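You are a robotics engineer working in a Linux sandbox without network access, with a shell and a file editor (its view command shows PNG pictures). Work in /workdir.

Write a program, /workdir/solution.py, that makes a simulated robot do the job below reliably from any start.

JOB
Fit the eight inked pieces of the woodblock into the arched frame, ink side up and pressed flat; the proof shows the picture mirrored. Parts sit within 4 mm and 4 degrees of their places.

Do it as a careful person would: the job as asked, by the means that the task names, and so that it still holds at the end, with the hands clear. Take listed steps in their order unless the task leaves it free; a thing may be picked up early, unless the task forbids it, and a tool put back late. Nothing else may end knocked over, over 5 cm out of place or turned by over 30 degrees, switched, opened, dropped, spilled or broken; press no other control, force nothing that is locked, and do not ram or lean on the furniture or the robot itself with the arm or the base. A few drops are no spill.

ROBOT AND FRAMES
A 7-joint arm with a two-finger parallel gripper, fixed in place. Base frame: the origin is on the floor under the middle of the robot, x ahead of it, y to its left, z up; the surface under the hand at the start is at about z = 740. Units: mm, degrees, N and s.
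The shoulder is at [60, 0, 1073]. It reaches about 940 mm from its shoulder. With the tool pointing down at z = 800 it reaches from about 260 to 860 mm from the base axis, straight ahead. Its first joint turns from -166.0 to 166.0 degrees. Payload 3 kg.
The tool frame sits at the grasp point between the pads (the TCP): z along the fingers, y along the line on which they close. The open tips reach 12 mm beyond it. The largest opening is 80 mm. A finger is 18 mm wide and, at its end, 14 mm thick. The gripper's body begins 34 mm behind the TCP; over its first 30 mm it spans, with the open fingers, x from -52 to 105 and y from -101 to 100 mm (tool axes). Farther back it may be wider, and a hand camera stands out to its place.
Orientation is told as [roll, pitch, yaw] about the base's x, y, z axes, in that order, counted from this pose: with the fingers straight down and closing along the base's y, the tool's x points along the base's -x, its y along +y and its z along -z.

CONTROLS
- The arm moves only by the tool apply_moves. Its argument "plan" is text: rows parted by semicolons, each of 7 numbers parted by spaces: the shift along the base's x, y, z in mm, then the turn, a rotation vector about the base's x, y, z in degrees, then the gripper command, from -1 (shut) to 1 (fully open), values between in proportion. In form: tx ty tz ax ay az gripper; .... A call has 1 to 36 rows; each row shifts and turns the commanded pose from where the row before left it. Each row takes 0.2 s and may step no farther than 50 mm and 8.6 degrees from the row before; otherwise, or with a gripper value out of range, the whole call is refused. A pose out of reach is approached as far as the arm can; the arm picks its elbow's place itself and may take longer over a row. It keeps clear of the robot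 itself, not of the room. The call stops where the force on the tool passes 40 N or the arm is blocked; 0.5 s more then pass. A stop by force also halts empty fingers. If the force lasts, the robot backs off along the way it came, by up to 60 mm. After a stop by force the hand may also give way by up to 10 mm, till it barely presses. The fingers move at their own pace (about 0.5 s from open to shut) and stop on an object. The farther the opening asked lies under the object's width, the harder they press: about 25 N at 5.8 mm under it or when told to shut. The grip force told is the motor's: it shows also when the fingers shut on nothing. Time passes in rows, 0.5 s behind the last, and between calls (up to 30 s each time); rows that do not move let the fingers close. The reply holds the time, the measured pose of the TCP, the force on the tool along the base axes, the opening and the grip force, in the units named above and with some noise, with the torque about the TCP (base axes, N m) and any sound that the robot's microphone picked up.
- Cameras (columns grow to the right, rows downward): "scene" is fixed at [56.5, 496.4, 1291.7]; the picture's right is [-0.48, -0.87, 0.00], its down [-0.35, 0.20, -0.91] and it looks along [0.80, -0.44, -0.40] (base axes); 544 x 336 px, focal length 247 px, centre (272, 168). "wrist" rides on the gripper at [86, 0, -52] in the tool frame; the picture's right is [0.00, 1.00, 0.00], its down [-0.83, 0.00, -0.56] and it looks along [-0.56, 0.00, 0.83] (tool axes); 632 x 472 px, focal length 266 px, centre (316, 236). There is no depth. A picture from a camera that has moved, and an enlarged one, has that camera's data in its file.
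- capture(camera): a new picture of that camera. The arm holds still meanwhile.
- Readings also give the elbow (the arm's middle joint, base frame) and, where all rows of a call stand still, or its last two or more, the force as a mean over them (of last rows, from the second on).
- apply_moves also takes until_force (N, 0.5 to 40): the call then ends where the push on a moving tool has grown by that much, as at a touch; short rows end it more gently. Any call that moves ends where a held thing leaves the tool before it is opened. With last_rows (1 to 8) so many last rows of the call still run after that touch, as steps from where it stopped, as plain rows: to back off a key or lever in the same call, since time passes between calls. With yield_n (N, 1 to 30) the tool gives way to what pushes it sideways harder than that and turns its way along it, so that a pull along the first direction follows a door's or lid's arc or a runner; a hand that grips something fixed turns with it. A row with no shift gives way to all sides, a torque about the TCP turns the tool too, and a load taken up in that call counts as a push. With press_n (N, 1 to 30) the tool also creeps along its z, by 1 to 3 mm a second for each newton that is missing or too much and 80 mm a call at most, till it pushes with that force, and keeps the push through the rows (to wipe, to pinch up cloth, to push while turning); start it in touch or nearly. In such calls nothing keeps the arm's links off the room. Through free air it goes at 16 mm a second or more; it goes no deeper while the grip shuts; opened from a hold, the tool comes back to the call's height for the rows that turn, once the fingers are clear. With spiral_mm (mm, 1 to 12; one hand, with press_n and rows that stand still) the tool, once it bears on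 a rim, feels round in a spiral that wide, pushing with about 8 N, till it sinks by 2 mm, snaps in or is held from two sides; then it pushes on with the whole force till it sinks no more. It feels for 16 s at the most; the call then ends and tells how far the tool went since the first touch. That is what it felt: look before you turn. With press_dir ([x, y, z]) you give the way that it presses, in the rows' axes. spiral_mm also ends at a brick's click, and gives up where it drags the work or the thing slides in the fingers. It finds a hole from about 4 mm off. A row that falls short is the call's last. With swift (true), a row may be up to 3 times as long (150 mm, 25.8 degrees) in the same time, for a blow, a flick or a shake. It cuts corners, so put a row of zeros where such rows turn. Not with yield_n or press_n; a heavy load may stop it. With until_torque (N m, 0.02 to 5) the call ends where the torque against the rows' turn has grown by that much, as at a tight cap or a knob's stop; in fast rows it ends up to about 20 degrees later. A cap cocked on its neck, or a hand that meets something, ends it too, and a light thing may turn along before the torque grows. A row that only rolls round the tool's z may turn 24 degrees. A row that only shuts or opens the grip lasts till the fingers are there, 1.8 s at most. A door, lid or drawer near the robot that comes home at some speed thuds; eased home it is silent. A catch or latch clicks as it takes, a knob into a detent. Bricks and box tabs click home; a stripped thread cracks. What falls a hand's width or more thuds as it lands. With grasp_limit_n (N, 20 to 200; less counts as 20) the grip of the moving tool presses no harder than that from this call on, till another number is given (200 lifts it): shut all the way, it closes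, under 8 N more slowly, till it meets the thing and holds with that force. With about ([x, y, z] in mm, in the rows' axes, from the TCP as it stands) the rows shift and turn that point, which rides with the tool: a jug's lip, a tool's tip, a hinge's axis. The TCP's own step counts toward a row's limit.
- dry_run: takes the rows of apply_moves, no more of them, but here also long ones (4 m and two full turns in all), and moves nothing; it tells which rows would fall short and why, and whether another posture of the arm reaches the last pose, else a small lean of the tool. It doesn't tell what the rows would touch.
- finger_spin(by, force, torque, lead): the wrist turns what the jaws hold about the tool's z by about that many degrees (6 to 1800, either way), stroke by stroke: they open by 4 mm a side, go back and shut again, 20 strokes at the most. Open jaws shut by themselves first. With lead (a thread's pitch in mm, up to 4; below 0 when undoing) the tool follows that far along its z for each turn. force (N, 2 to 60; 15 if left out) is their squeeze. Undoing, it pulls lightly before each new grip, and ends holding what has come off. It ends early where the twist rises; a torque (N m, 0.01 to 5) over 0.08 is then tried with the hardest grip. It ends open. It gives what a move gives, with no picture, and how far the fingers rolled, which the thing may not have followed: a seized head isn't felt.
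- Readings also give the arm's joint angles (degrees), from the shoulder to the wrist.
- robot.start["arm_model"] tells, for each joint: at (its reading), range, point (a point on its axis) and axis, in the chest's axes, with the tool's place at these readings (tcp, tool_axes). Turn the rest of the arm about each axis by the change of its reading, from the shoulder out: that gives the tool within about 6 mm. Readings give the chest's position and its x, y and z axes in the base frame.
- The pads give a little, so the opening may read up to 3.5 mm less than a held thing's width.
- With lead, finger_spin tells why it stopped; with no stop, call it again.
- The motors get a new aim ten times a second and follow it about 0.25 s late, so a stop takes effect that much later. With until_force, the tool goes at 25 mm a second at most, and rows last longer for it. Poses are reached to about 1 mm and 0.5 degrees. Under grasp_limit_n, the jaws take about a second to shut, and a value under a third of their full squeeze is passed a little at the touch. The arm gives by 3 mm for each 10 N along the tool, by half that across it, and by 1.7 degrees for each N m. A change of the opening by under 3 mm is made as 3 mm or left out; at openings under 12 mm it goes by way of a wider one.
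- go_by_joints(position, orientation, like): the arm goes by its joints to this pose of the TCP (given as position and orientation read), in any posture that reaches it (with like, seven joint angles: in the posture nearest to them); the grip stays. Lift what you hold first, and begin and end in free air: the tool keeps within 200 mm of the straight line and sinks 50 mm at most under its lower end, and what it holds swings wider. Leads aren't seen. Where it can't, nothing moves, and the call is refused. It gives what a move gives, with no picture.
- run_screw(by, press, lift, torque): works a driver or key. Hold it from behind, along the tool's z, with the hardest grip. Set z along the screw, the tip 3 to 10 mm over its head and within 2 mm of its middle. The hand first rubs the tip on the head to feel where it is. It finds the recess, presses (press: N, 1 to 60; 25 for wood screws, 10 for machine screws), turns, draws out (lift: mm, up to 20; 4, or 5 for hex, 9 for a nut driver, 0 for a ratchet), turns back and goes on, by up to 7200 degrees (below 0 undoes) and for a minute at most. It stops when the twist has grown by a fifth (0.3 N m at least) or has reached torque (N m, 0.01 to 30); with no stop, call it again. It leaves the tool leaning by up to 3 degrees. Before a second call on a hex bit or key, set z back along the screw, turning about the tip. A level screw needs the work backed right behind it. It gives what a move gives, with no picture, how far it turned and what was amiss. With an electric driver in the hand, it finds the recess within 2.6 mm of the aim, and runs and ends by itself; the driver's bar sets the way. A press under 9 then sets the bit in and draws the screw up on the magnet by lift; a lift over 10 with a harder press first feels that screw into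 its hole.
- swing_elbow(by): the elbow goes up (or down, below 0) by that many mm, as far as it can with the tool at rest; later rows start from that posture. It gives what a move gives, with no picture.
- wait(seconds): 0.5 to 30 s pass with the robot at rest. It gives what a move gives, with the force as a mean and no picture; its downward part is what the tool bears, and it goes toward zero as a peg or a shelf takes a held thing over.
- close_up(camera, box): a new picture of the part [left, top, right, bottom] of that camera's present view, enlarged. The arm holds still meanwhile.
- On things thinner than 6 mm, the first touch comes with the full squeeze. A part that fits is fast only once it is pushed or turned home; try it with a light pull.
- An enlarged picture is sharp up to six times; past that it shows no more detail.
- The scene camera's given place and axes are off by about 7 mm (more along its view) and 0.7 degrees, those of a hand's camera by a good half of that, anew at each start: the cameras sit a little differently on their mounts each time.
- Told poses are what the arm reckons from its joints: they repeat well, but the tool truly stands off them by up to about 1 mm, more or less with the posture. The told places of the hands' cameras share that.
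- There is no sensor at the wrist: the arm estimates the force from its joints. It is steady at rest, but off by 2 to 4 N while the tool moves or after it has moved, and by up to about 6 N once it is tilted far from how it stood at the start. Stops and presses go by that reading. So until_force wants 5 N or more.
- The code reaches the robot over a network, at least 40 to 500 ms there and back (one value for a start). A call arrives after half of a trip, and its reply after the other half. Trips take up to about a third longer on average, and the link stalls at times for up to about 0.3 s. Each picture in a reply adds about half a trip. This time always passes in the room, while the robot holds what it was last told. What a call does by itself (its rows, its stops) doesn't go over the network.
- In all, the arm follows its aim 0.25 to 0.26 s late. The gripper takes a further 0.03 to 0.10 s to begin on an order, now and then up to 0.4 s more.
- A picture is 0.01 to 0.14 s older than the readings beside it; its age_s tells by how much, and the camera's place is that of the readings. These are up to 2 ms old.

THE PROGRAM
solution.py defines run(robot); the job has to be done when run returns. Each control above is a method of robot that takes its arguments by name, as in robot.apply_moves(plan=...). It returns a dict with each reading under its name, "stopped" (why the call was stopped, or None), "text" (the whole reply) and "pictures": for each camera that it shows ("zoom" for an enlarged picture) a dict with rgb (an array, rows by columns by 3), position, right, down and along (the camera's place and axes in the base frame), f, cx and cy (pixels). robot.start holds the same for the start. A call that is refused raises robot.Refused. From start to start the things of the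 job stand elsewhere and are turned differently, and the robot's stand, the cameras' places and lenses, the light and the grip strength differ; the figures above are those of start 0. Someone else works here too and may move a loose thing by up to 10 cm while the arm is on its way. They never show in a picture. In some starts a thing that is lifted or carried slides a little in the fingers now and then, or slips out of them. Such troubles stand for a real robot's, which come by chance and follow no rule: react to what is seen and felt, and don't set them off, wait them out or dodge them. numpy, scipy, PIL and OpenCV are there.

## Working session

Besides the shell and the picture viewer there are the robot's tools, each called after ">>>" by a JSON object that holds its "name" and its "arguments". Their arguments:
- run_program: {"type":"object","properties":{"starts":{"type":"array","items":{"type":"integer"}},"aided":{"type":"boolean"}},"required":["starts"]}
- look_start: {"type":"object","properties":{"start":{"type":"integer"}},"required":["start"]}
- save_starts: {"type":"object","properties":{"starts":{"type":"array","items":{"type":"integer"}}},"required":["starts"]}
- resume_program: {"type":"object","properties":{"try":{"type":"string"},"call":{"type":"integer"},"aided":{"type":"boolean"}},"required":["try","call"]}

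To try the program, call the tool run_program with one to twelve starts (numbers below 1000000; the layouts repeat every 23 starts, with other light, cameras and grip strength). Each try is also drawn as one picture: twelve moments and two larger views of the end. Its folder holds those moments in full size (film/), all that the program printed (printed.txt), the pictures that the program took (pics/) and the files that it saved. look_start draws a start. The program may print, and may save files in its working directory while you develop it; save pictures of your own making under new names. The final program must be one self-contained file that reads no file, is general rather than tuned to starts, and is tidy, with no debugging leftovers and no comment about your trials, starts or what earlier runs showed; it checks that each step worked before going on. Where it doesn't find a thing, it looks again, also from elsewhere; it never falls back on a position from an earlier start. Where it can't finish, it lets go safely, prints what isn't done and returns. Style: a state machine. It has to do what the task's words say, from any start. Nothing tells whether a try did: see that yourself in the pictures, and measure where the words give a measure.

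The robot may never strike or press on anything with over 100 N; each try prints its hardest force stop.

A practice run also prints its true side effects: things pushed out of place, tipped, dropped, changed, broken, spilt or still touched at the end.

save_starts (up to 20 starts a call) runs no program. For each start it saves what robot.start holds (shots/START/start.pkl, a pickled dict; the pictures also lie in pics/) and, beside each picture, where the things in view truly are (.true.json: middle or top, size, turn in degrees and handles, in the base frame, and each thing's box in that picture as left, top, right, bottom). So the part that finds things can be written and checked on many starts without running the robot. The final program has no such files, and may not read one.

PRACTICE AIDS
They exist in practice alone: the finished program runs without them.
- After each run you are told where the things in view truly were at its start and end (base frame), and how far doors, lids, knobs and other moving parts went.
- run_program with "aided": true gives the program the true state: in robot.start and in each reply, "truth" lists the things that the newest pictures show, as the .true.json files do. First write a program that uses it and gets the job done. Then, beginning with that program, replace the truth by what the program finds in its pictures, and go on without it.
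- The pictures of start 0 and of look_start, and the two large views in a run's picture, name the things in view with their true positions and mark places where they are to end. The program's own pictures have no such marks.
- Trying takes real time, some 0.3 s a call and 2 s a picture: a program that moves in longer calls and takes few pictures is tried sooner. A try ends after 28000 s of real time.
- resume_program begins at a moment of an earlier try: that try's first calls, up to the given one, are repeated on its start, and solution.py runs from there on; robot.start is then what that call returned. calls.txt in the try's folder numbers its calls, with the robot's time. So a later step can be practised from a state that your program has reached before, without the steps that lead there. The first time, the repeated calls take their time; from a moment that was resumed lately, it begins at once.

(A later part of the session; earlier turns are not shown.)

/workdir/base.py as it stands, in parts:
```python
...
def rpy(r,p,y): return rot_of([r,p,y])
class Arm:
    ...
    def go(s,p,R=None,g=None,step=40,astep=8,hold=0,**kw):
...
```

View /workdir/v/a.png

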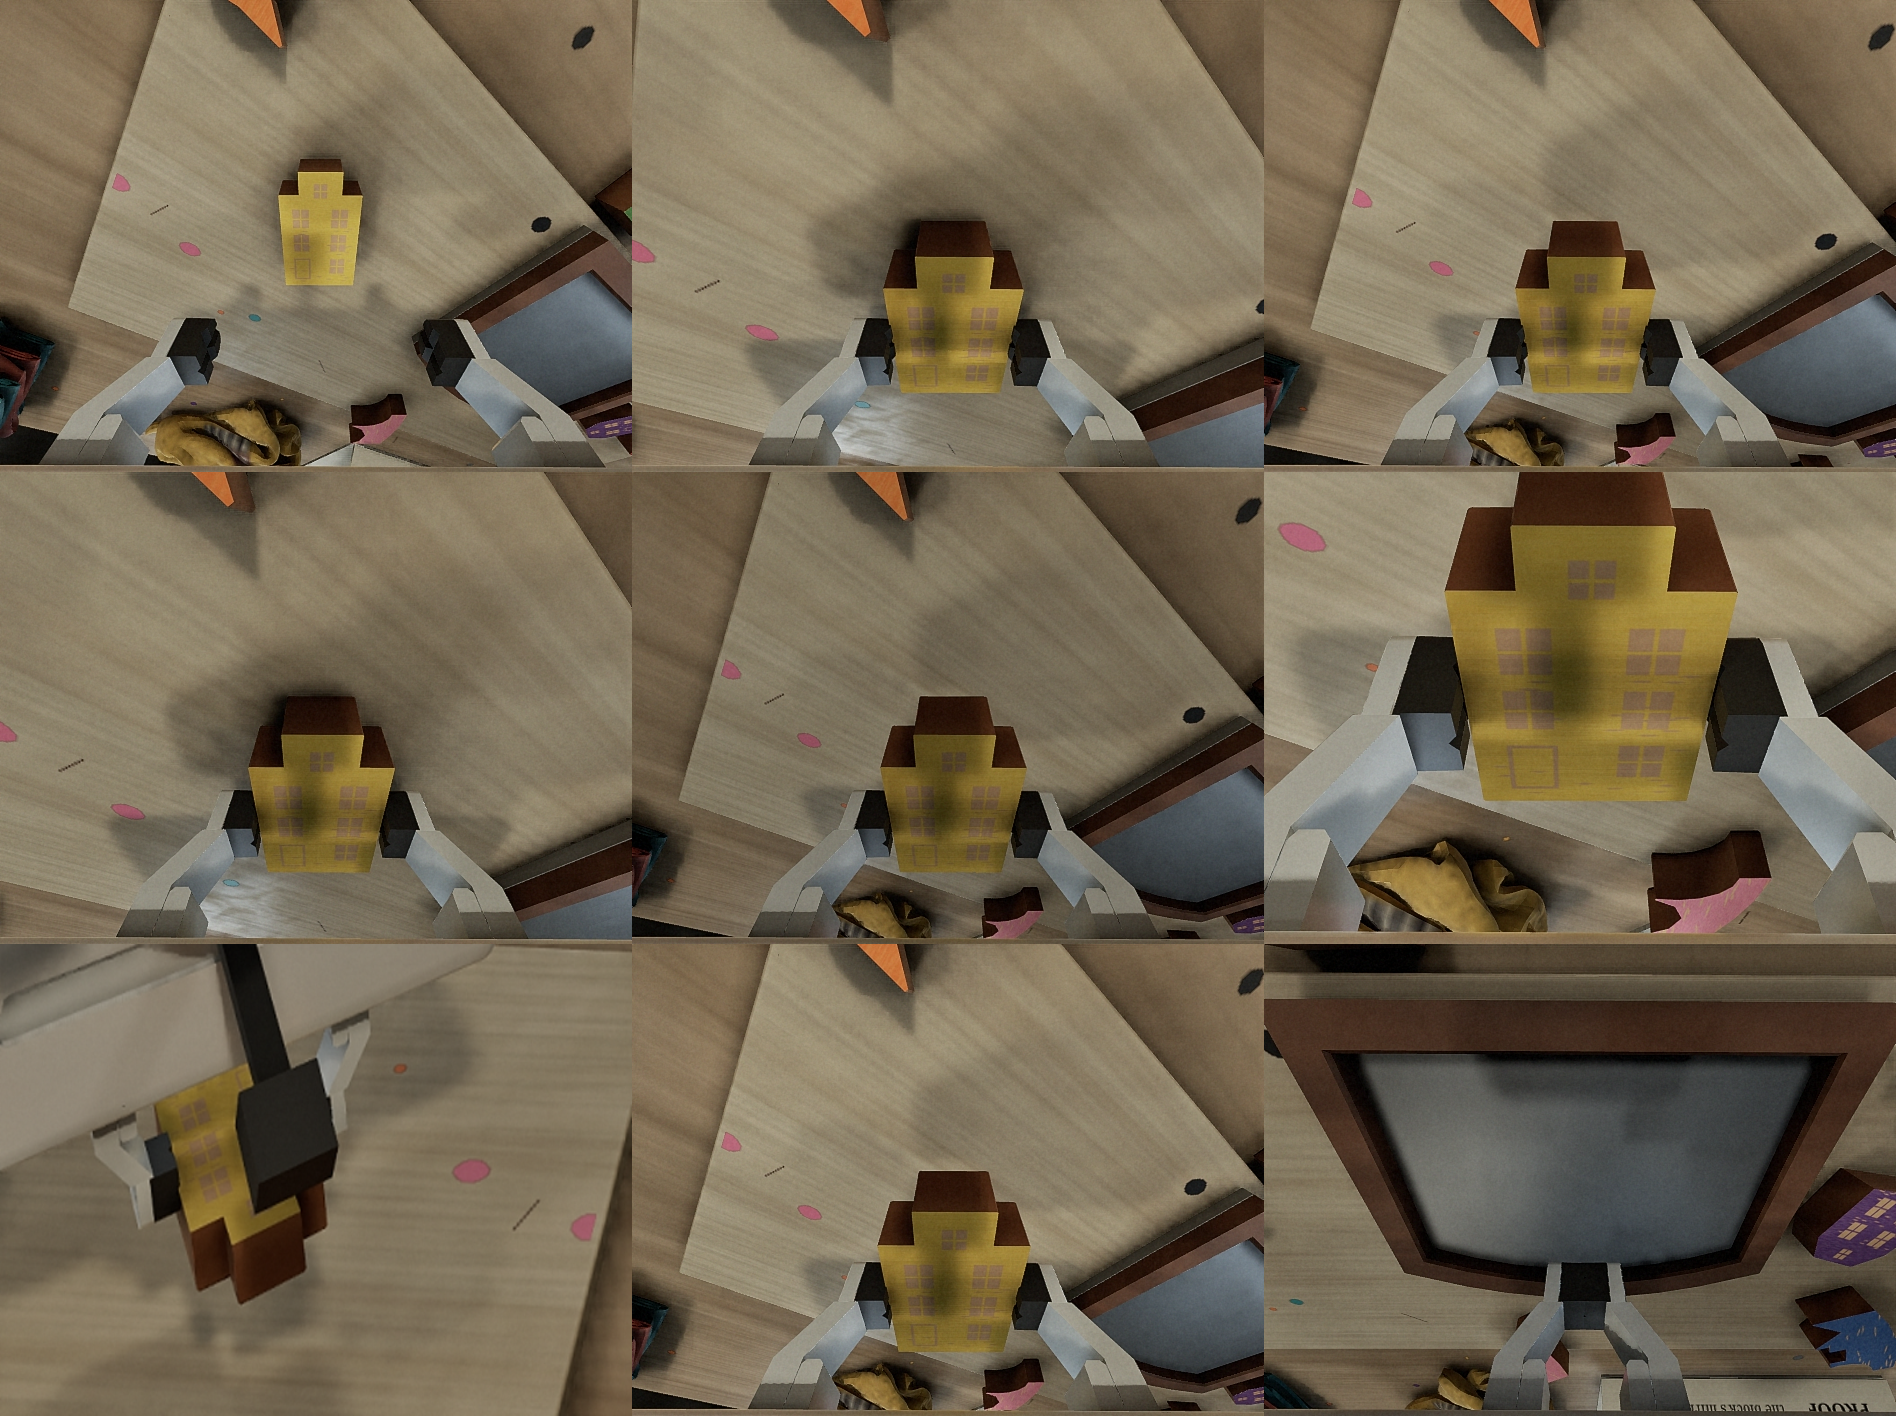

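```bash
cd /workdir; cat base.py > solution.py; cat >> solution.py <<'E'
MOUNT=np.array([86.,0,-52])
def run(robot):
    a=Arm(robot)
    T={t['name']:t for t in robot.start['truth']}
    def shot(tag,box=None):
        pose={k:a.last[k] for k in('position','orientation','joint angles','gripper_width','stopped')}
        rep=robot.capture(camera='wrist') if box is None else robot.close_up(camera='wrist',box=box)
        T.update({t['name']:t for t in rep['truth']})
        pic=dict(list(rep['pictures'].values())[0]); 
        a.log.append((tag,pose,pic))
    def polar(r,az,z): return np.array([60+r*np.cos(np.radians(az)),r*np.sin(np.radians(az)),z])
    def view(tag,target,dist,yaw,pitch,box=None):
        R=rpy(0,pitch,yaw); al=R@np.array([-.562,0,.827])
        a.go(np.array(target)-al*dist-R@MOUNT,R); shot(tag,box)
    azs=[-30,5,40,70]
    if a.p[1]>100: azs=azs[::-1]
    for az in azs:
        R=rpy(0,12,az)
        a.go(polar(500,az,1170)-R@MOUNT,R); shot('survey')
    f=T['arched block frame']['centre']; az=np.degrees(np.arctan2(f[1],f[0]-60))
    for yaw,pitch in ((-75,0),(0,34),(90,0),(170,0)):
        view('frame',[f[0],f[1],772],230,az+yaw,pitch)
    a.go(a.p,rpy(0,0,az+60))
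    P=sorted([t for n,t in T.items() if n.endswith('piece')],key=lambda t:np.arctan2(t['centre'][1],t['centre'][0]-60))
    for t in P:
        c=t['centre']; az=np.degrees(np.arctan2(c[1],c[0]-60)); r=np.hypot(c[1],c[0]-60)
        view(t['name'],[c[0],c[1],770],200,az,-np.clip((r-760)*.2,0,25),[116,87,516,385] if 'street' in t['name'] else [178,133,454,339])
    pickle.dump((a.log,T),open('log.pkl','wb'))
    print(T.get('woodcut proof'),T.get('inking board'),[n for n in T if not n.endswith('piece')])
E
```

```text
(no output)
```

>>> {"name": "run_program", "arguments": {"starts": [0,1,2,3,4,5,6,7,8,9,10,11], "aided": true}}

```text
start 0: the program ran to its end; ended at 44 s after 33 calls; force stops 0; side effects: none; picture: runs/007_start0/film.png
truly, at the start (base frame, mm): arched block frame middle [599.0, -46.0, 762.0], turned 8.0 degrees; street piece middle [541.0, 292.0, 763.0], turned -88.0 degrees; gabled house piece middle [619.0, 237.0, 763.0], turned -23.0 degrees; stepped house piece middle [629.0, -346.0, 763.0], turned 125.0 degrees; low house piece middle [649.0, 119.0, 763.0], turned 170.0 degrees; tree piece middle [509.0, -297.0, 760.0], turned 167.0 degrees; sun piece middle [787.0, -404.0, 763.0], turned -53.0 degrees; day sky piece middle [762.0, 205.0, 763.0], turned 118.0 degrees; evening sky piece middle [804.0, 25.0, 763.0], turned 55.0 degrees
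truly, at the end (base frame, mm): arched block frame middle [599.0, -46.0, 762.0], turned 8.0 degrees; street piece middle [541.0, 292.0, 763.0], turned -88.0 degrees; gabled house piece middle [619.0, 237.0, 763.0], turned -23.0 degrees; stepped house piece middle [629.0, -346.0, 763.0], turned 125.0 degrees; low house piece middle [649.0, 119.0, 763.0], turned 170.0 degrees; tree piece middle [509.0, -297.0, 760.0], turned 167.0 degrees; sun piece middle [787.0, -404.0, 763.0], turned -53.0 degrees; day sky piece middle [762.0, 205.0, 763.0], turned 118.0 degrees; inking board middle [675.0, -50.0, 746.0], turned -90.0 degrees
{'name': 'woodcut proof', 'centre': [1015.0, 188.0, 860.0], 'size': [360.0, 178.0, 239.0], 'yaw': -109.0, 'tilt': 0, 'foot_top_z': [740.0, 979.0]} {'name': 'inking board', 'centre': [675.0, -50.0, 746.0], 'size': [760.0, 310.0, 12.0], 'yaw': -90.0, 'tilt': 0, 'foot_top_z': [740.0, 752.0]} ['arched block frame', 'inking board', 'yellow t-shirt', 'woodcut proof', 'folded red t-shirt', 'folded teal t-shirt']

start 1: the program ran to its end; ended at 46 s after 33 calls; force stops 0; side effects: none; picture: runs/007_start1/film.png
truly, at the start (base frame, mm): arched block frame middle [618.0, -100.0, 762.0], turned -90.0 degrees; street piece middle [503.0, 149.0, 761.0], turned 39.0 degrees; gabled house piece middle [634.0, 291.0, 760.0], turned -53.0 degrees; stepped house piece middle [498.0, -416.0, 759.0], turned 68.0 degrees; low house piece middle [644.0, 76.0, 763.0], turned -40.0 degrees; tree piece middle [480.0, -294.0, 751.0], turned 172.0 degrees; sun piece middle [552.0, -500.0, 758.0], turned -5.0 degrees; day sky piece middle [788.0, 133.0, 763.0], turned 44.0 degrees; evening sky piece middle [686.0, -301.0,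 763.0], turned 16.0 degrees; inking board middle [675.0, -100.0, 746.0], turned -90.0 degrees
truly, at the end (base frame, mm): arched block frame middle [618.0, -100.0, 762.0], turned -90.0 degrees; street piece middle [503.0, 149.0, 761.0], turned 39.0 degrees; gabled house piece middle [634.0, 291.0, 760.0], turned -53.0 degrees; stepped house piece middle [498.0, -416.0, 759.0], turned 68.0 degrees; low house piece middle [644.0, 76.0, 763.0], turned -40.0 degrees; tree piece middle [480.0, -294.0, 751.0], turned 172.0 degrees; sun piece middle [552.0, -500.0, 758.0], turned -5.0 degrees; day sky piece middle [788.0, 133.0, 763.0], turned 44.0 degrees; evening sky piece middle [686.0, -301.0, 763.0], turned 16.0 degrees; carton leaflet middle [720.0, 636.0, 873.0], turned 180.0 degrees; woodcut proof middle [982.0, 152.0, 860.0], turned -92.0 degrees; inking board middle [675.0, -100.0, 746.0], turned -90.0 degrees
{'name': 'woodcut proof', 'centre': [982.0, 152.0, 860.0], 'size': [360.0, 178.0, 239.0], 'yaw': -92.0, 'tilt': 0, 'foot_top_z': [740.0, 979.0]} {'name': 'inking board', 'centre': [675.0, -100.0, 746.0], 'size': [760.0, 310.0, 12.0], 'yaw': -90.0, 'tilt': 0, 'foot_top_z': [740.0, 752.0]} ['arched block frame', 'inking board', 'woodcut proof', 'yellow t-shirt', 'carton leaflet']

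start 2: the program ran to its end; ended at 47 s after 33 calls; force stops 0; side effects: none; picture: runs/007_start2/film.png
truly, at the start (base frame, mm): arched block frame middle [568.0, 50.0, 762.0], turned -90.0 degrees; street piece middle [452.0, 305.0, 761.0], turned 126.0 degrees; gabled house piece middle [553.0, 458.0, 757.0], turned -66.0 degrees; stepped house piece middle [726.0, -255.0, 763.0], turned -141.0 degrees; low house piece middle [730.0, 18.0, 763.0], turned -135.0 degrees; tree piece middle [425.0, 15.0, 751.0], turned -18.0 degrees; sun piece middle [459.0, -291.0, 760.0], turned -173.0 degrees; day sky piece middle [657.0, 276.0, 763.0], turned -53.0 degrees; evening sky piece middle [699.0, -75.0, 763.0], turned -91.0 degrees; inking board middle [625.0, 50.0, 746.0], turned -90.0 degrees
truly, at the end (base frame, mm): arched block frame middle [568.0, 50.0, 762.0], turned -90.0 degrees; street piece middle [452.0, 305.0, 761.0], turned 126.0 degrees; gabled house piece middle [553.0, 458.0, 757.0], turned -66.0 degrees; stepped house piece middle [726.0, -255.0, 763.0], turned -141.0 degrees; low house piece middle [730.0, 18.0, 763.0], turned -135.0 degrees; tree piece middle [425.0, 15.0, 751.0], turned -18.0 degrees; sun piece middle [459.0, -291.0, 760.0], turned -173.0 degrees; day sky piece middle [657.0, 276.0, 763.0], turned -53.0 degrees; evening sky piece middle [699.0, -75.0, 763.0], turned -91.0 degrees; carton leaflet middle [670.0, 786.0, 873.0], turned 180.0 degrees; inking board middle [625.0, 50.0, 746.0], turned -90.0 degrees
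{'name': 'woodcut proof', 'centre': [959.0, 250.0, 860.0], 'size': [360.0, 178.0, 239.0], 'yaw': -93.0, 'tilt': 0, 'foot_top_z': [740.0, 979.0]} {'name': 'inking board', 'centre': [625.0, 50.0, 746.0], 'size': [760.0, 310.0, 12.0], 'yaw': -90.0, 'tilt': 0, 'foot_top_z': [740.0, 752.0]} ['arched block frame', 'inking board', 'woodcut proof', 'yellow t-shirt', 'folded teal t-shirt', 'folded red t-shirt', 'carton leaflet']

start 3: the program ran to its end; ended at 43 s after 33 calls; force stops 0; side effects: none; picture: runs/007_start3/film.png
truly, at the start (base frame, mm): arched block frame middle [621.0, 55.0, 762.0], turned -90.0 degrees; street piece middle [497.0, 347.0, 760.0], turned 43.0 degrees; gabled house piece middle [644.0, 391.0, 763.0], turned -172.0 degrees; stepped house piece middle [754.0, -252.0, 763.0], turned 171.0 degrees; low house piece middle [781.0, 153.0, 763.0], turned -21.0 degrees; tree piece middle [491.0, -186.0, 758.0], turned -71.0 degrees; sun piece middle [740.0, -354.0, 751.0], turned -59.0 degrees; day sky piece middle [774.0, 303.0, 763.0], turned 149.0 degrees; evening sky piece middle [827.0, -55.0, 763.0], turned -140.0 degrees; inking board middle [678.0, 55.0, 746.0], turned -90.0 degrees
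truly, at the end (base frame, mm): arched block frame middle [621.0, 55.0, 762.0], turned -90.0 degrees; street piece middle [497.0, 347.0, 760.0], turned 43.0 degrees; gabled house piece middle [644.0, 391.0, 763.0], turned -172.0 degrees; stepped house piece middle [754.0, -252.0, 763.0], turned 171.0 degrees; low house piece middle [781.0, 153.0, 763.0], turned -21.0 degrees; tree piece middle [491.0, -186.0, 758.0], turned -71.0 degrees; sun piece middle [740.0, -354.0, 751.0], turned -59.0 degrees; day sky piece middle [774.0, 303.0, 763.0], turned 149.0 degrees; evening sky piece middle [827.0, -55.0, 763.0], turned -140.0 degrees; inking board middle [678.0, 55.0, 746.0], turned -90.0 degrees
{'name': 'woodcut proof', 'centre': [1035.0, 223.0, 860.0], 'size': [360.0, 178.0, 239.0], 'yaw': -96.0, 'tilt': 0, 'foot_top_z': [740.0, 979.0]} {'name': 'inking board', 'centre': [678.0, 55.0, 746.0], 'size': [760.0, 310.0, 12.0], 'yaw': -90.0, 'tilt': 0, 'foot_top_z': [740.0, 752.0]} ['arched block frame', 'inking board', 'woodcut proof', 'yellow t-shirt', 'folded teal t-shirt', 'folded red t-shirt', 'carton leaflet']

start 4: the program ran to its end; ended at 41 s after 33 calls; force stops 0; side effects: none; picture: runs/007_start4/film.png
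truly, at the start (base frame, mm): arched block frame middle [587.0, -101.0, 762.0], turned 73.0 degrees; street piece middle [471.0, 179.0, 759.0], turned 174.0 degrees; gabled house piece middle [616.0, 204.0, 763.0], turned -5.0 degrees; stepped house piece middle [678.0, -509.0, 757.0], turned -101.0 degrees; low house piece middle [744.0, -156.0, 763.0], turned 0.0 degrees; tree piece middle [483.0, -349.0, 751.0], turned 167.0 degrees; sun piece middle [554.0, -487.0, 761.0], turned -97.0 degrees; day sky piece middle [741.0, 150.0, 763.0], turned 82.0 degrees; evening sky piece middle [668.0, -309.0, 763.0], turned 94.0 degrees
truly, at the end (base frame, mm): arched block frame middle [587.0, -101.0, 762.0], turned 73.0 degrees; street piece middle [471.0, 179.0, 759.0], turned 174.0 degrees; gabled house piece middle [616.0, 204.0, 763.0], turned -5.0 degrees; tree piece middle [483.0, -349.0, 751.0], turned 167.0 degrees; sun piece middle [554.0, -487.0, 761.0], turned -97.0 degrees; day sky piece middle [741.0, 150.0, 763.0], turned 82.0 degrees; inking board middle [675.0, -100.0, 746.0], turned -90.0 degrees
{'name': 'woodcut proof', 'centre': [959.0, 134.0, 860.0], 'size': [360.0, 178.0, 239.0], 'yaw': -84.0, 'tilt': 0, 'foot_top_z': [740.0, 979.0]} {'name': 'inking board', 'centre': [675.0, -100.0, 746.0], 'size': [760.0, 310.0, 12.0], 'yaw': -90.0, 'tilt': 0, 'foot_top_z': [740.0, 752.0]} ['arched block frame', 'inking board', 'woodcut proof', 'yellow t-shirt', 'folded red t-shirt', 'folded teal t-shirt']

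start 5: the program ran to its end; ended at 52 s after 33 calls; force stops 0; side effects: none; picture: runs/007_start5/film.png
truly, at the start (base frame, mm): arched block frame middle [627.0, -48.0, 762.0], turned -90.0 degrees; street piece middle [498.0, 205.0, 753.0], turned 88.0 degrees; gabled house piece middle [663.0, 356.0, 758.0], turned 27.0 degrees; stepped house piece middle [784.0, -333.0, 763.0], turned 148.0 degrees; low house piece middle [800.0, 21.0, 763.0], turned -85.0 degrees; tree piece middle [464.0, -233.0, 751.0], turned -160.0 degrees; sun piece middle [584.0, -413.0, 763.0], turned 143.0 degrees; day sky piece middle [780.0, 188.0, 763.0], turned 180.0 degrees; evening sky piece middle [821.0, -119.0, 763.0], turned 140.0 degrees
truly, at the end (base frame, mm): arched block frame middle [627.0, -48.0, 762.0], turned -90.0 degrees; street piece middle [498.0, 205.0, 753.0], turned 88.0 degrees; gabled house piece middle [663.0, 356.0, 758.0], turned 27.0 degrees; stepped house piece middle [784.0, -333.0, 763.0], turned 148.0 degrees; low house piece middle [800.0, 21.0, 763.0], turned -85.0 degrees; tree piece middle [464.0, -233.0, 751.0], turned -160.0 degrees; sun piece middle [584.0, -413.0, 763.0], turned 143.0 degrees; day sky piece middle [780.0, 188.0, 763.0], turned 180.0 degrees; evening sky piece middle [821.0, -119.0, 763.0], turned 140.0 degrees; carton leaflet middle [720.0, 686.0, 873.0], turned 180.0 degrees; woodcut proof middle [1005.0, 179.0, 860.0], turned -77.0 degrees; inking board middle [684.0, -48.0, 746.0], turned -90.0 degrees
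{'name': 'woodcut proof', 'centre': [1005.0, 179.0, 860.0], 'size': [360.0, 178.0, 239.0], 'yaw': -77.0, 'tilt': 0, 'foot_top_z': [740.0, 979.0]} {'name': 'inking board', 'centre': [684.0, -48.0, 746.0], 'size': [760.0, 310.0, 12.0], 'yaw': -90.0, 'tilt': 0, 'foot_top_z': [740.0, 752.0]} ['arched block frame', 'inking board', 'woodcut proof', 'yellow t-shirt', 'folded teal t-shirt', 'folded red t-shirt', 'carton leaflet']

start 6: the program ran to its end; ended at 48 s after 33 calls; force stops 0; side effects: none; picture: runs/007_start6/film.png
truly, at the start (base frame, mm): arched block frame middle [560.0, 105.0, 762.0], turned -91.0 degrees; street piece middle [493.0, 360.0, 763.0], turned 87.0 degrees; gabled house piece middle [612.0, 431.0, 763.0], turned 0.0 degrees; stepped house piece middle [619.0, -194.0, 763.0], turned -174.0 degrees; low house piece middle [713.0, 145.0, 763.0], turned 84.0 degrees; tree piece middle [449.0, -99.0, 760.0], turned -170.0 degrees; sun piece middle [545.0, -171.0, 763.0], turned 172.0 degrees; day sky piece middle [687.0, 353.0, 763.0], turned 81.0 degrees; evening sky piece middle [705.0, 16.0, 763.0], turned 81.0 degrees
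truly, at the end (base frame, mm): arched block frame middle [560.0, 105.0, 762.0], turned -91.0 degrees; street piece middle [493.0, 360.0, 763.0], turned 87.0 degrees; gabled house piece middle [612.0, 431.0, 763.0], turned 0.0 degrees; tree piece middle [449.0, -99.0, 760.0], turned -170.0 degrees; day sky piece middle [687.0, 353.0, 763.0], turned 81.0 degrees; inking board middle [617.0, 104.0, 746.0], turned -91.0 degrees
{'name': 'woodcut proof', 'centre': [983.0, 277.0, 860.0], 'size': [360.0, 178.0, 239.0], 'yaw': -87.0, 'tilt': 0, 'foot_top_z': [740.0, 979.0]} {'name': 'inking board', 'centre': [617.0, 104.0, 746.0], 'size': [760.0, 310.0, 12.0], 'yaw': -91.0, 'tilt': 0, 'foot_top_z': [740.0, 752.0]} ['arched block frame', 'inking board', 'yellow t-shirt', 'woodcut proof', 'folded red t-shirt', 'folded teal t-shirt', 'carton leaflet']

start 7: the program ran to its end; ended at 45 s after 33 calls; force stops 0; side effects: none; picture: runs/007_start7/film.png
truly, at the start (base frame, mm): arched block frame middle [628.0, -175.0, 762.0], turned -90.0 degrees; street piece middle [501.0, 395.0, 751.0], turned -96.0 degrees; gabled house piece middle [629.0, 423.0, 763.0], turned 58.0 degrees; stepped house piece middle [810.0, -194.0, 763.0], turned -124.0 degrees; low house piece middle [791.0, 43.0, 763.0], turned 4.0 degrees; tree piece middle [460.0, -107.0, 751.0], turned 104.0 degrees; sun piece middle [796.0, -292.0, 763.0], turned 50.0 degrees; day sky piece middle [741.0, 300.0, 763.0], turned 82.0 degrees; evening sky piece middle [817.0, 132.0, 763.0], turned 9.0 degrees; inking board middle [675.0, 50.0, 746.0], turned -90.0 degrees
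truly, at the end (base frame, mm): arched block frame middle [628.0, -175.0, 762.0], turned -90.0 degrees; street piece middle [501.0, 395.0, 751.0], turned -96.0 degrees; gabled house piece middle [629.0, 423.0, 763.0], turned 58.0 degrees; tree piece middle [460.0, -107.0, 751.0], turned 104.0 degrees; sun piece middle [796.0, -292.0, 763.0], turned 50.0 degrees; day sky piece middle [741.0, 300.0, 763.0], turned 82.0 degrees; inking board middle [675.0, 50.0, 746.0], turned -90.0 degrees
{'name': 'woodcut proof', 'centre': [1002.0, 253.0, 860.0], 'size': [360.0, 178.0, 239.0], 'yaw': -99.0, 'tilt': 0, 'foot_top_z': [740.0, 979.0]} {'name': 'inking board', 'centre': [675.0, 50.0, 746.0], 'size': [760.0, 310.0, 12.0], 'yaw': -90.0, 'tilt': 0, 'foot_top_z': [740.0, 752.0]} ['arched block frame', 'inking board', 'yellow t-shirt', 'folded teal t-shirt', 'folded red t-shirt', 'woodcut proof', 'carton leaflet']

start 8: the program ran to its end; ended at 44 s after 33 calls; force stops 0; side effects: none; picture: runs/007_start8/film.png
truly, at the start (base frame, mm): arched block frame middle [568.0, 100.0, 762.0], turned -90.0 degrees; street piece middle [443.0, 350.0, 758.0], turned 76.0 degrees; gabled house piece middle [568.0, 466.0, 763.0], turned -49.0 degrees; stepped house piece middle [622.0, -217.0, 763.0], turned -43.0 degrees; low house piece middle [588.0, 274.0, 763.0], turned -112.0 degrees; tree piece middle [492.0, -78.0, 763.0], turned -87.0 degrees; sun piece middle [721.0, -162.0, 763.0], turned -40.0 degrees; day sky piece middle [691.0, 350.0, 763.0], turned 82.0 degrees; evening sky piece middle [766.0, 158.0, 763.0], turned -165.0 degrees; inking board middle [625.0, 100.0, 746.0], turned -90.0 degrees
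truly, at the end (base frame, mm): arched block frame middle [568.0, 100.0, 762.0], turned -90.0 degrees; street piece middle [443.0, 350.0, 758.0], turned 76.0 degrees; gabled house piece middle [568.0, 466.0, 763.0], turned -49.0 degrees; stepped house piece middle [622.0, -217.0, 763.0], turned -43.0 degrees; low house piece middle [588.0, 274.0, 763.0], turned -112.0 degrees; tree piece middle [492.0, -78.0, 763.0], turned -87.0 degrees; sun piece middle [721.0, -162.0, 763.0], turned -40.0 degrees; day sky piece middle [691.0, 350.0, 763.0], turned 82.0 degrees; evening sky piece middle [766.0, 158.0, 763.0], turned -165.0 degrees; inking board middle [625.0, 100.0, 746.0], turned -90.0 degrees; carton leaflet middle [670.0, 836.0, 873.0], turned 180.0 degrees; woodcut proof middle [962.0, 274.0, 860.0], turned -87.0 degrees
{'name': 'woodcut proof', 'centre': [962.0, 274.0, 860.0], 'size': [360.0, 178.0, 239.0], 'yaw': -87.0, 'tilt': 0, 'foot_top_z': [740.0, 979.0]} {'name': 'inking board', 'centre': [625.0, 100.0, 746.0], 'size': [760.0, 310.0, 12.0], 'yaw': -90.0, 'tilt': 0, 'foot_top_z': [740.0, 752.0]} ['arched block frame', 'inking board', 'woodcut proof', 'yellow t-shirt', 'folded red t-shirt', 'folded teal t-shirt', 'carton leaflet']

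start 9: the program ran to its end; ended at 49 s after 33 calls; force stops 0; side effects: none; picture: runs/007_start9/film.png
truly, at the start (base frame, mm): arched block frame middle [562.0, -28.0, 762.0], turned -91.0 degrees; street piece middle [450.0, 246.0, 751.0], turned -90.0 degrees; gabled house piece middle [683.0, 334.0, 763.0], turned -96.0 degrees; stepped house piece middle [744.0, -321.0, 763.0], turned -162.0 degrees; low house piece middle [757.0, 25.0, 763.0], turned -140.0 degrees; tree piece middle [503.0, -246.0, 763.0], turned -138.0 degrees; sun piece middle [416.0, -349.0, 751.0], turned 153.0 degrees; day sky piece middle [694.0, 198.0, 763.0], turned 57.0 degrees; evening sky piece middle [711.0, -155.0, 763.0], turned 118.0 degrees; inking board middle [619.0, -29.0, 746.0], turned -91.0 degrees
truly, at the end (base frame, mm): arched block frame middle [562.0, -28.0, 762.0], turned -91.0 degrees; street piece middle [450.0, 246.0, 751.0], turned -90.0 degrees; gabled house piece middle [683.0, 334.0, 763.0], turned -96.0 degrees; low house piece middle [757.0, 25.0, 763.0], turned -140.0 degrees; tree piece middle [503.0, -246.0, 763.0], turned -138.0 degrees; day sky piece middle [694.0, 198.0, 763.0], turned 57.0 degrees; evening sky piece middle [711.0, -155.0, 763.0], turned 118.0 degrees; inking board middle [619.0, -29.0, 746.0], turned -91.0 degrees
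{'name': 'woodcut proof', 'centre': [951.0, 150.0, 860.0], 'size': [360.0, 178.0, 239.0], 'yaw': -91.0, 'tilt': 0, 'foot_top_z': [740.0, 979.0]} {'name': 'inking board', 'centre': [619.0, -29.0, 746.0], 'size': [760.0, 310.0, 12.0], 'yaw': -91.0, 'tilt': 0, 'foot_top_z': [740.0, 752.0]} ['arched block frame', 'inking board', 'woodcut proof', 'yellow t-shirt', 'folded teal t-shirt', 'folded red t-shirt', 'carton leaflet']

start 10: the program ran to its end; ended at 44 s after 33 calls; force stops 0; side effects: none; picture: runs/007_start10/film.png
truly, at the start (base frame, mm): arched block frame middle [619.0, 36.0, 762.0], turned -90.0 degrees; street piece middle [526.0, 334.0, 763.0], turned 8.0 degrees; gabled house piece middle [652.0, 431.0, 759.0], turned -80.0 degrees; stepped house piece middle [699.0, -321.0, 763.0], turned 74.0 degrees; low house piece middle [792.0, 167.0, 763.0], turned 91.0 degrees; tree piece middle [460.0, -88.0, 751.0], turned 73.0 degrees; sun piece middle [471.0, -237.0, 751.0], turned 128.0 degrees; day sky piece middle [743.0, 286.0, 763.0], turned 82.0 degrees; evening sky piece middle [798.0, 76.0, 763.0], turned -180.0 degrees
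truly, at the end (base frame, mm): arched block frame middle [619.0, 36.0, 762.0], turned -90.0 degrees; street piece middle [526.0, 334.0, 763.0], turned 8.0 degrees; gabled house piece middle [652.0, 431.0, 759.0], turned -80.0 degrees; stepped house piece middle [699.0, -321.0, 763.0], turned 74.0 degrees; low house piece middle [792.0, 167.0, 763.0], turned 91.0 degrees; tree piece middle [460.0, -88.0, 751.0], turned 73.0 degrees; sun piece middle [471.0, -237.0, 751.0], turned 128.0 degrees; day sky piece middle [743.0, 286.0, 763.0], turned 82.0 degrees; evening sky piece middle [798.0, 76.0, 763.0], turned -180.0 degrees; woodcut proof middle [975.0, 318.0, 860.0], turned -88.0 degrees; carton leaflet middle [720.0, 786.0, 873.0], turned 180.0 degrees; inking board middle [676.0, 36.0, 746.0], turned -90.0 degrees
{'name': 'woodcut proof', 'centre': [975.0, 318.0, 860.0], 'size': [360.0, 178.0, 239.0], 'yaw': -88.0, 'tilt': 0, 'foot_top_z': [740.0, 979.0]} {'name': 'inking board', 'centre': [676.0, 36.0, 746.0], 'size': [760.0, 310.0, 12.0], 'yaw': -90.0, 'tilt': 0, 'foot_top_z': [740.0, 752.0]} ['arched block frame', 'inking board', 'woodcut proof', 'yellow t-shirt', 'folded teal t-shirt', 'folded red t-shirt']

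start 11: the program ran to its end; ended at 46 s after 33 calls; force stops 0; side effects: none; picture: runs/007_start11/film.png
truly, at the start (base frame, mm): arched block frame middle [622.0, 96.0, 762.0], turned 175.0 degrees; street piece middle [481.0, 340.0, 751.0], turned 79.0 degrees; gabled house piece middle [601.0, 308.0, 763.0], turned 38.0 degrees; stepped house piece middle [683.0, -303.0, 763.0], turned 114.0 degrees; low house piece middle [841.0, 223.0, 759.0], turned 1.0 degrees; tree piece middle [515.0, -82.0, 762.0], turned -93.0 degrees; sun piece middle [497.0, -266.0, 758.0], turned -56.0 degrees; day sky piece middle [741.0, 300.0, 763.0], turned 82.0 degrees; evening sky piece middle [822.0, 35.0, 763.0], turned -88.0 degrees; inking board middle [675.0, 50.0, 746.0], turned -90.0 degrees
truly, at the end (base frame, mm): arched block frame middle [622.0, 96.0, 762.0], turned 175.0 degrees; street piece middle [481.0, 340.0, 751.0], turned 79.0 degrees; gabled house piece middle [601.0, 308.0, 763.0], turned 38.0 degrees; stepped house piece middle [683.0, -303.0, 763.0], turned 114.0 degrees; low house piece middle [841.0, 223.0, 759.0], turned 1.0 degrees; tree piece middle [515.0, -82.0, 762.0], turned -93.0 degrees; sun piece middle [497.0, -266.0, 758.0], turned -56.0 degrees; day sky piece middle [741.0, 300.0, 763.0], turned 82.0 degrees; evening sky piece middle [822.0, 35.0, 763.0], turned -88.0 degrees; inking board middle [675.0, 50.0, 746.0], turned -90.0 degrees
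{'name': 'woodcut proof', 'centre': [1023.0, 266.0, 860.0], 'size': [360.0, 178.0, 239.0], 'yaw': -86.0, 'tilt': 0, 'foot_top_z': [740.0, 979.0]} {'name': 'inking board', 'centre': [675.0, 50.0, 746.0], 'size': [760.0, 310.0, 12.0], 'yaw': -90.0, 'tilt': 0, 'foot_top_z': [740.0, 752.0]} ['arched block frame', 'inking board', 'woodcut proof', 'yellow t-shirt', 'folded red t-shirt', 'folded teal t-shirt']
```

```bash
df -h /workdir | tail -1; du -sh /workdir/runs
```

```text
/dev/vda        252G  1.9G   80G   3% /
394M	/workdir/runs
```

```bash
cd /workdir; cat > t7.py <<'E'
import pickle,cv2,numpy as np
rows=[]
for s in (2,5,6):
    log,T=pickle.load(open(f'runs/007_start{s}/log.pkl','rb'))
    rows.append(np.hstack([cv2.resize(p['rgb'][:,:,::-1],(474,354),interpolation=cv2.INTER_AREA) for t,po,p in log if t=='survey']))
cv2.imwrite('v/a.png',np.vstack(rows))
rows=[]
for s in range(12):
    log,T=pickle.load(open(f'runs/007_start{s}/log.pkl','rb'))
    d={t:p['rgb'][:,:,::-1] for t,po,p in log}
    rows.append(np.hstack([cv2.resize(d[k],(210,157),interpolation=cv2.INTER_AREA) for k in sorted(d) if k!='survey']))
cv2.imwrite('v/b.png',np.vstack(rows))
E
python3 t7.py
```

```text
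(no output)
```

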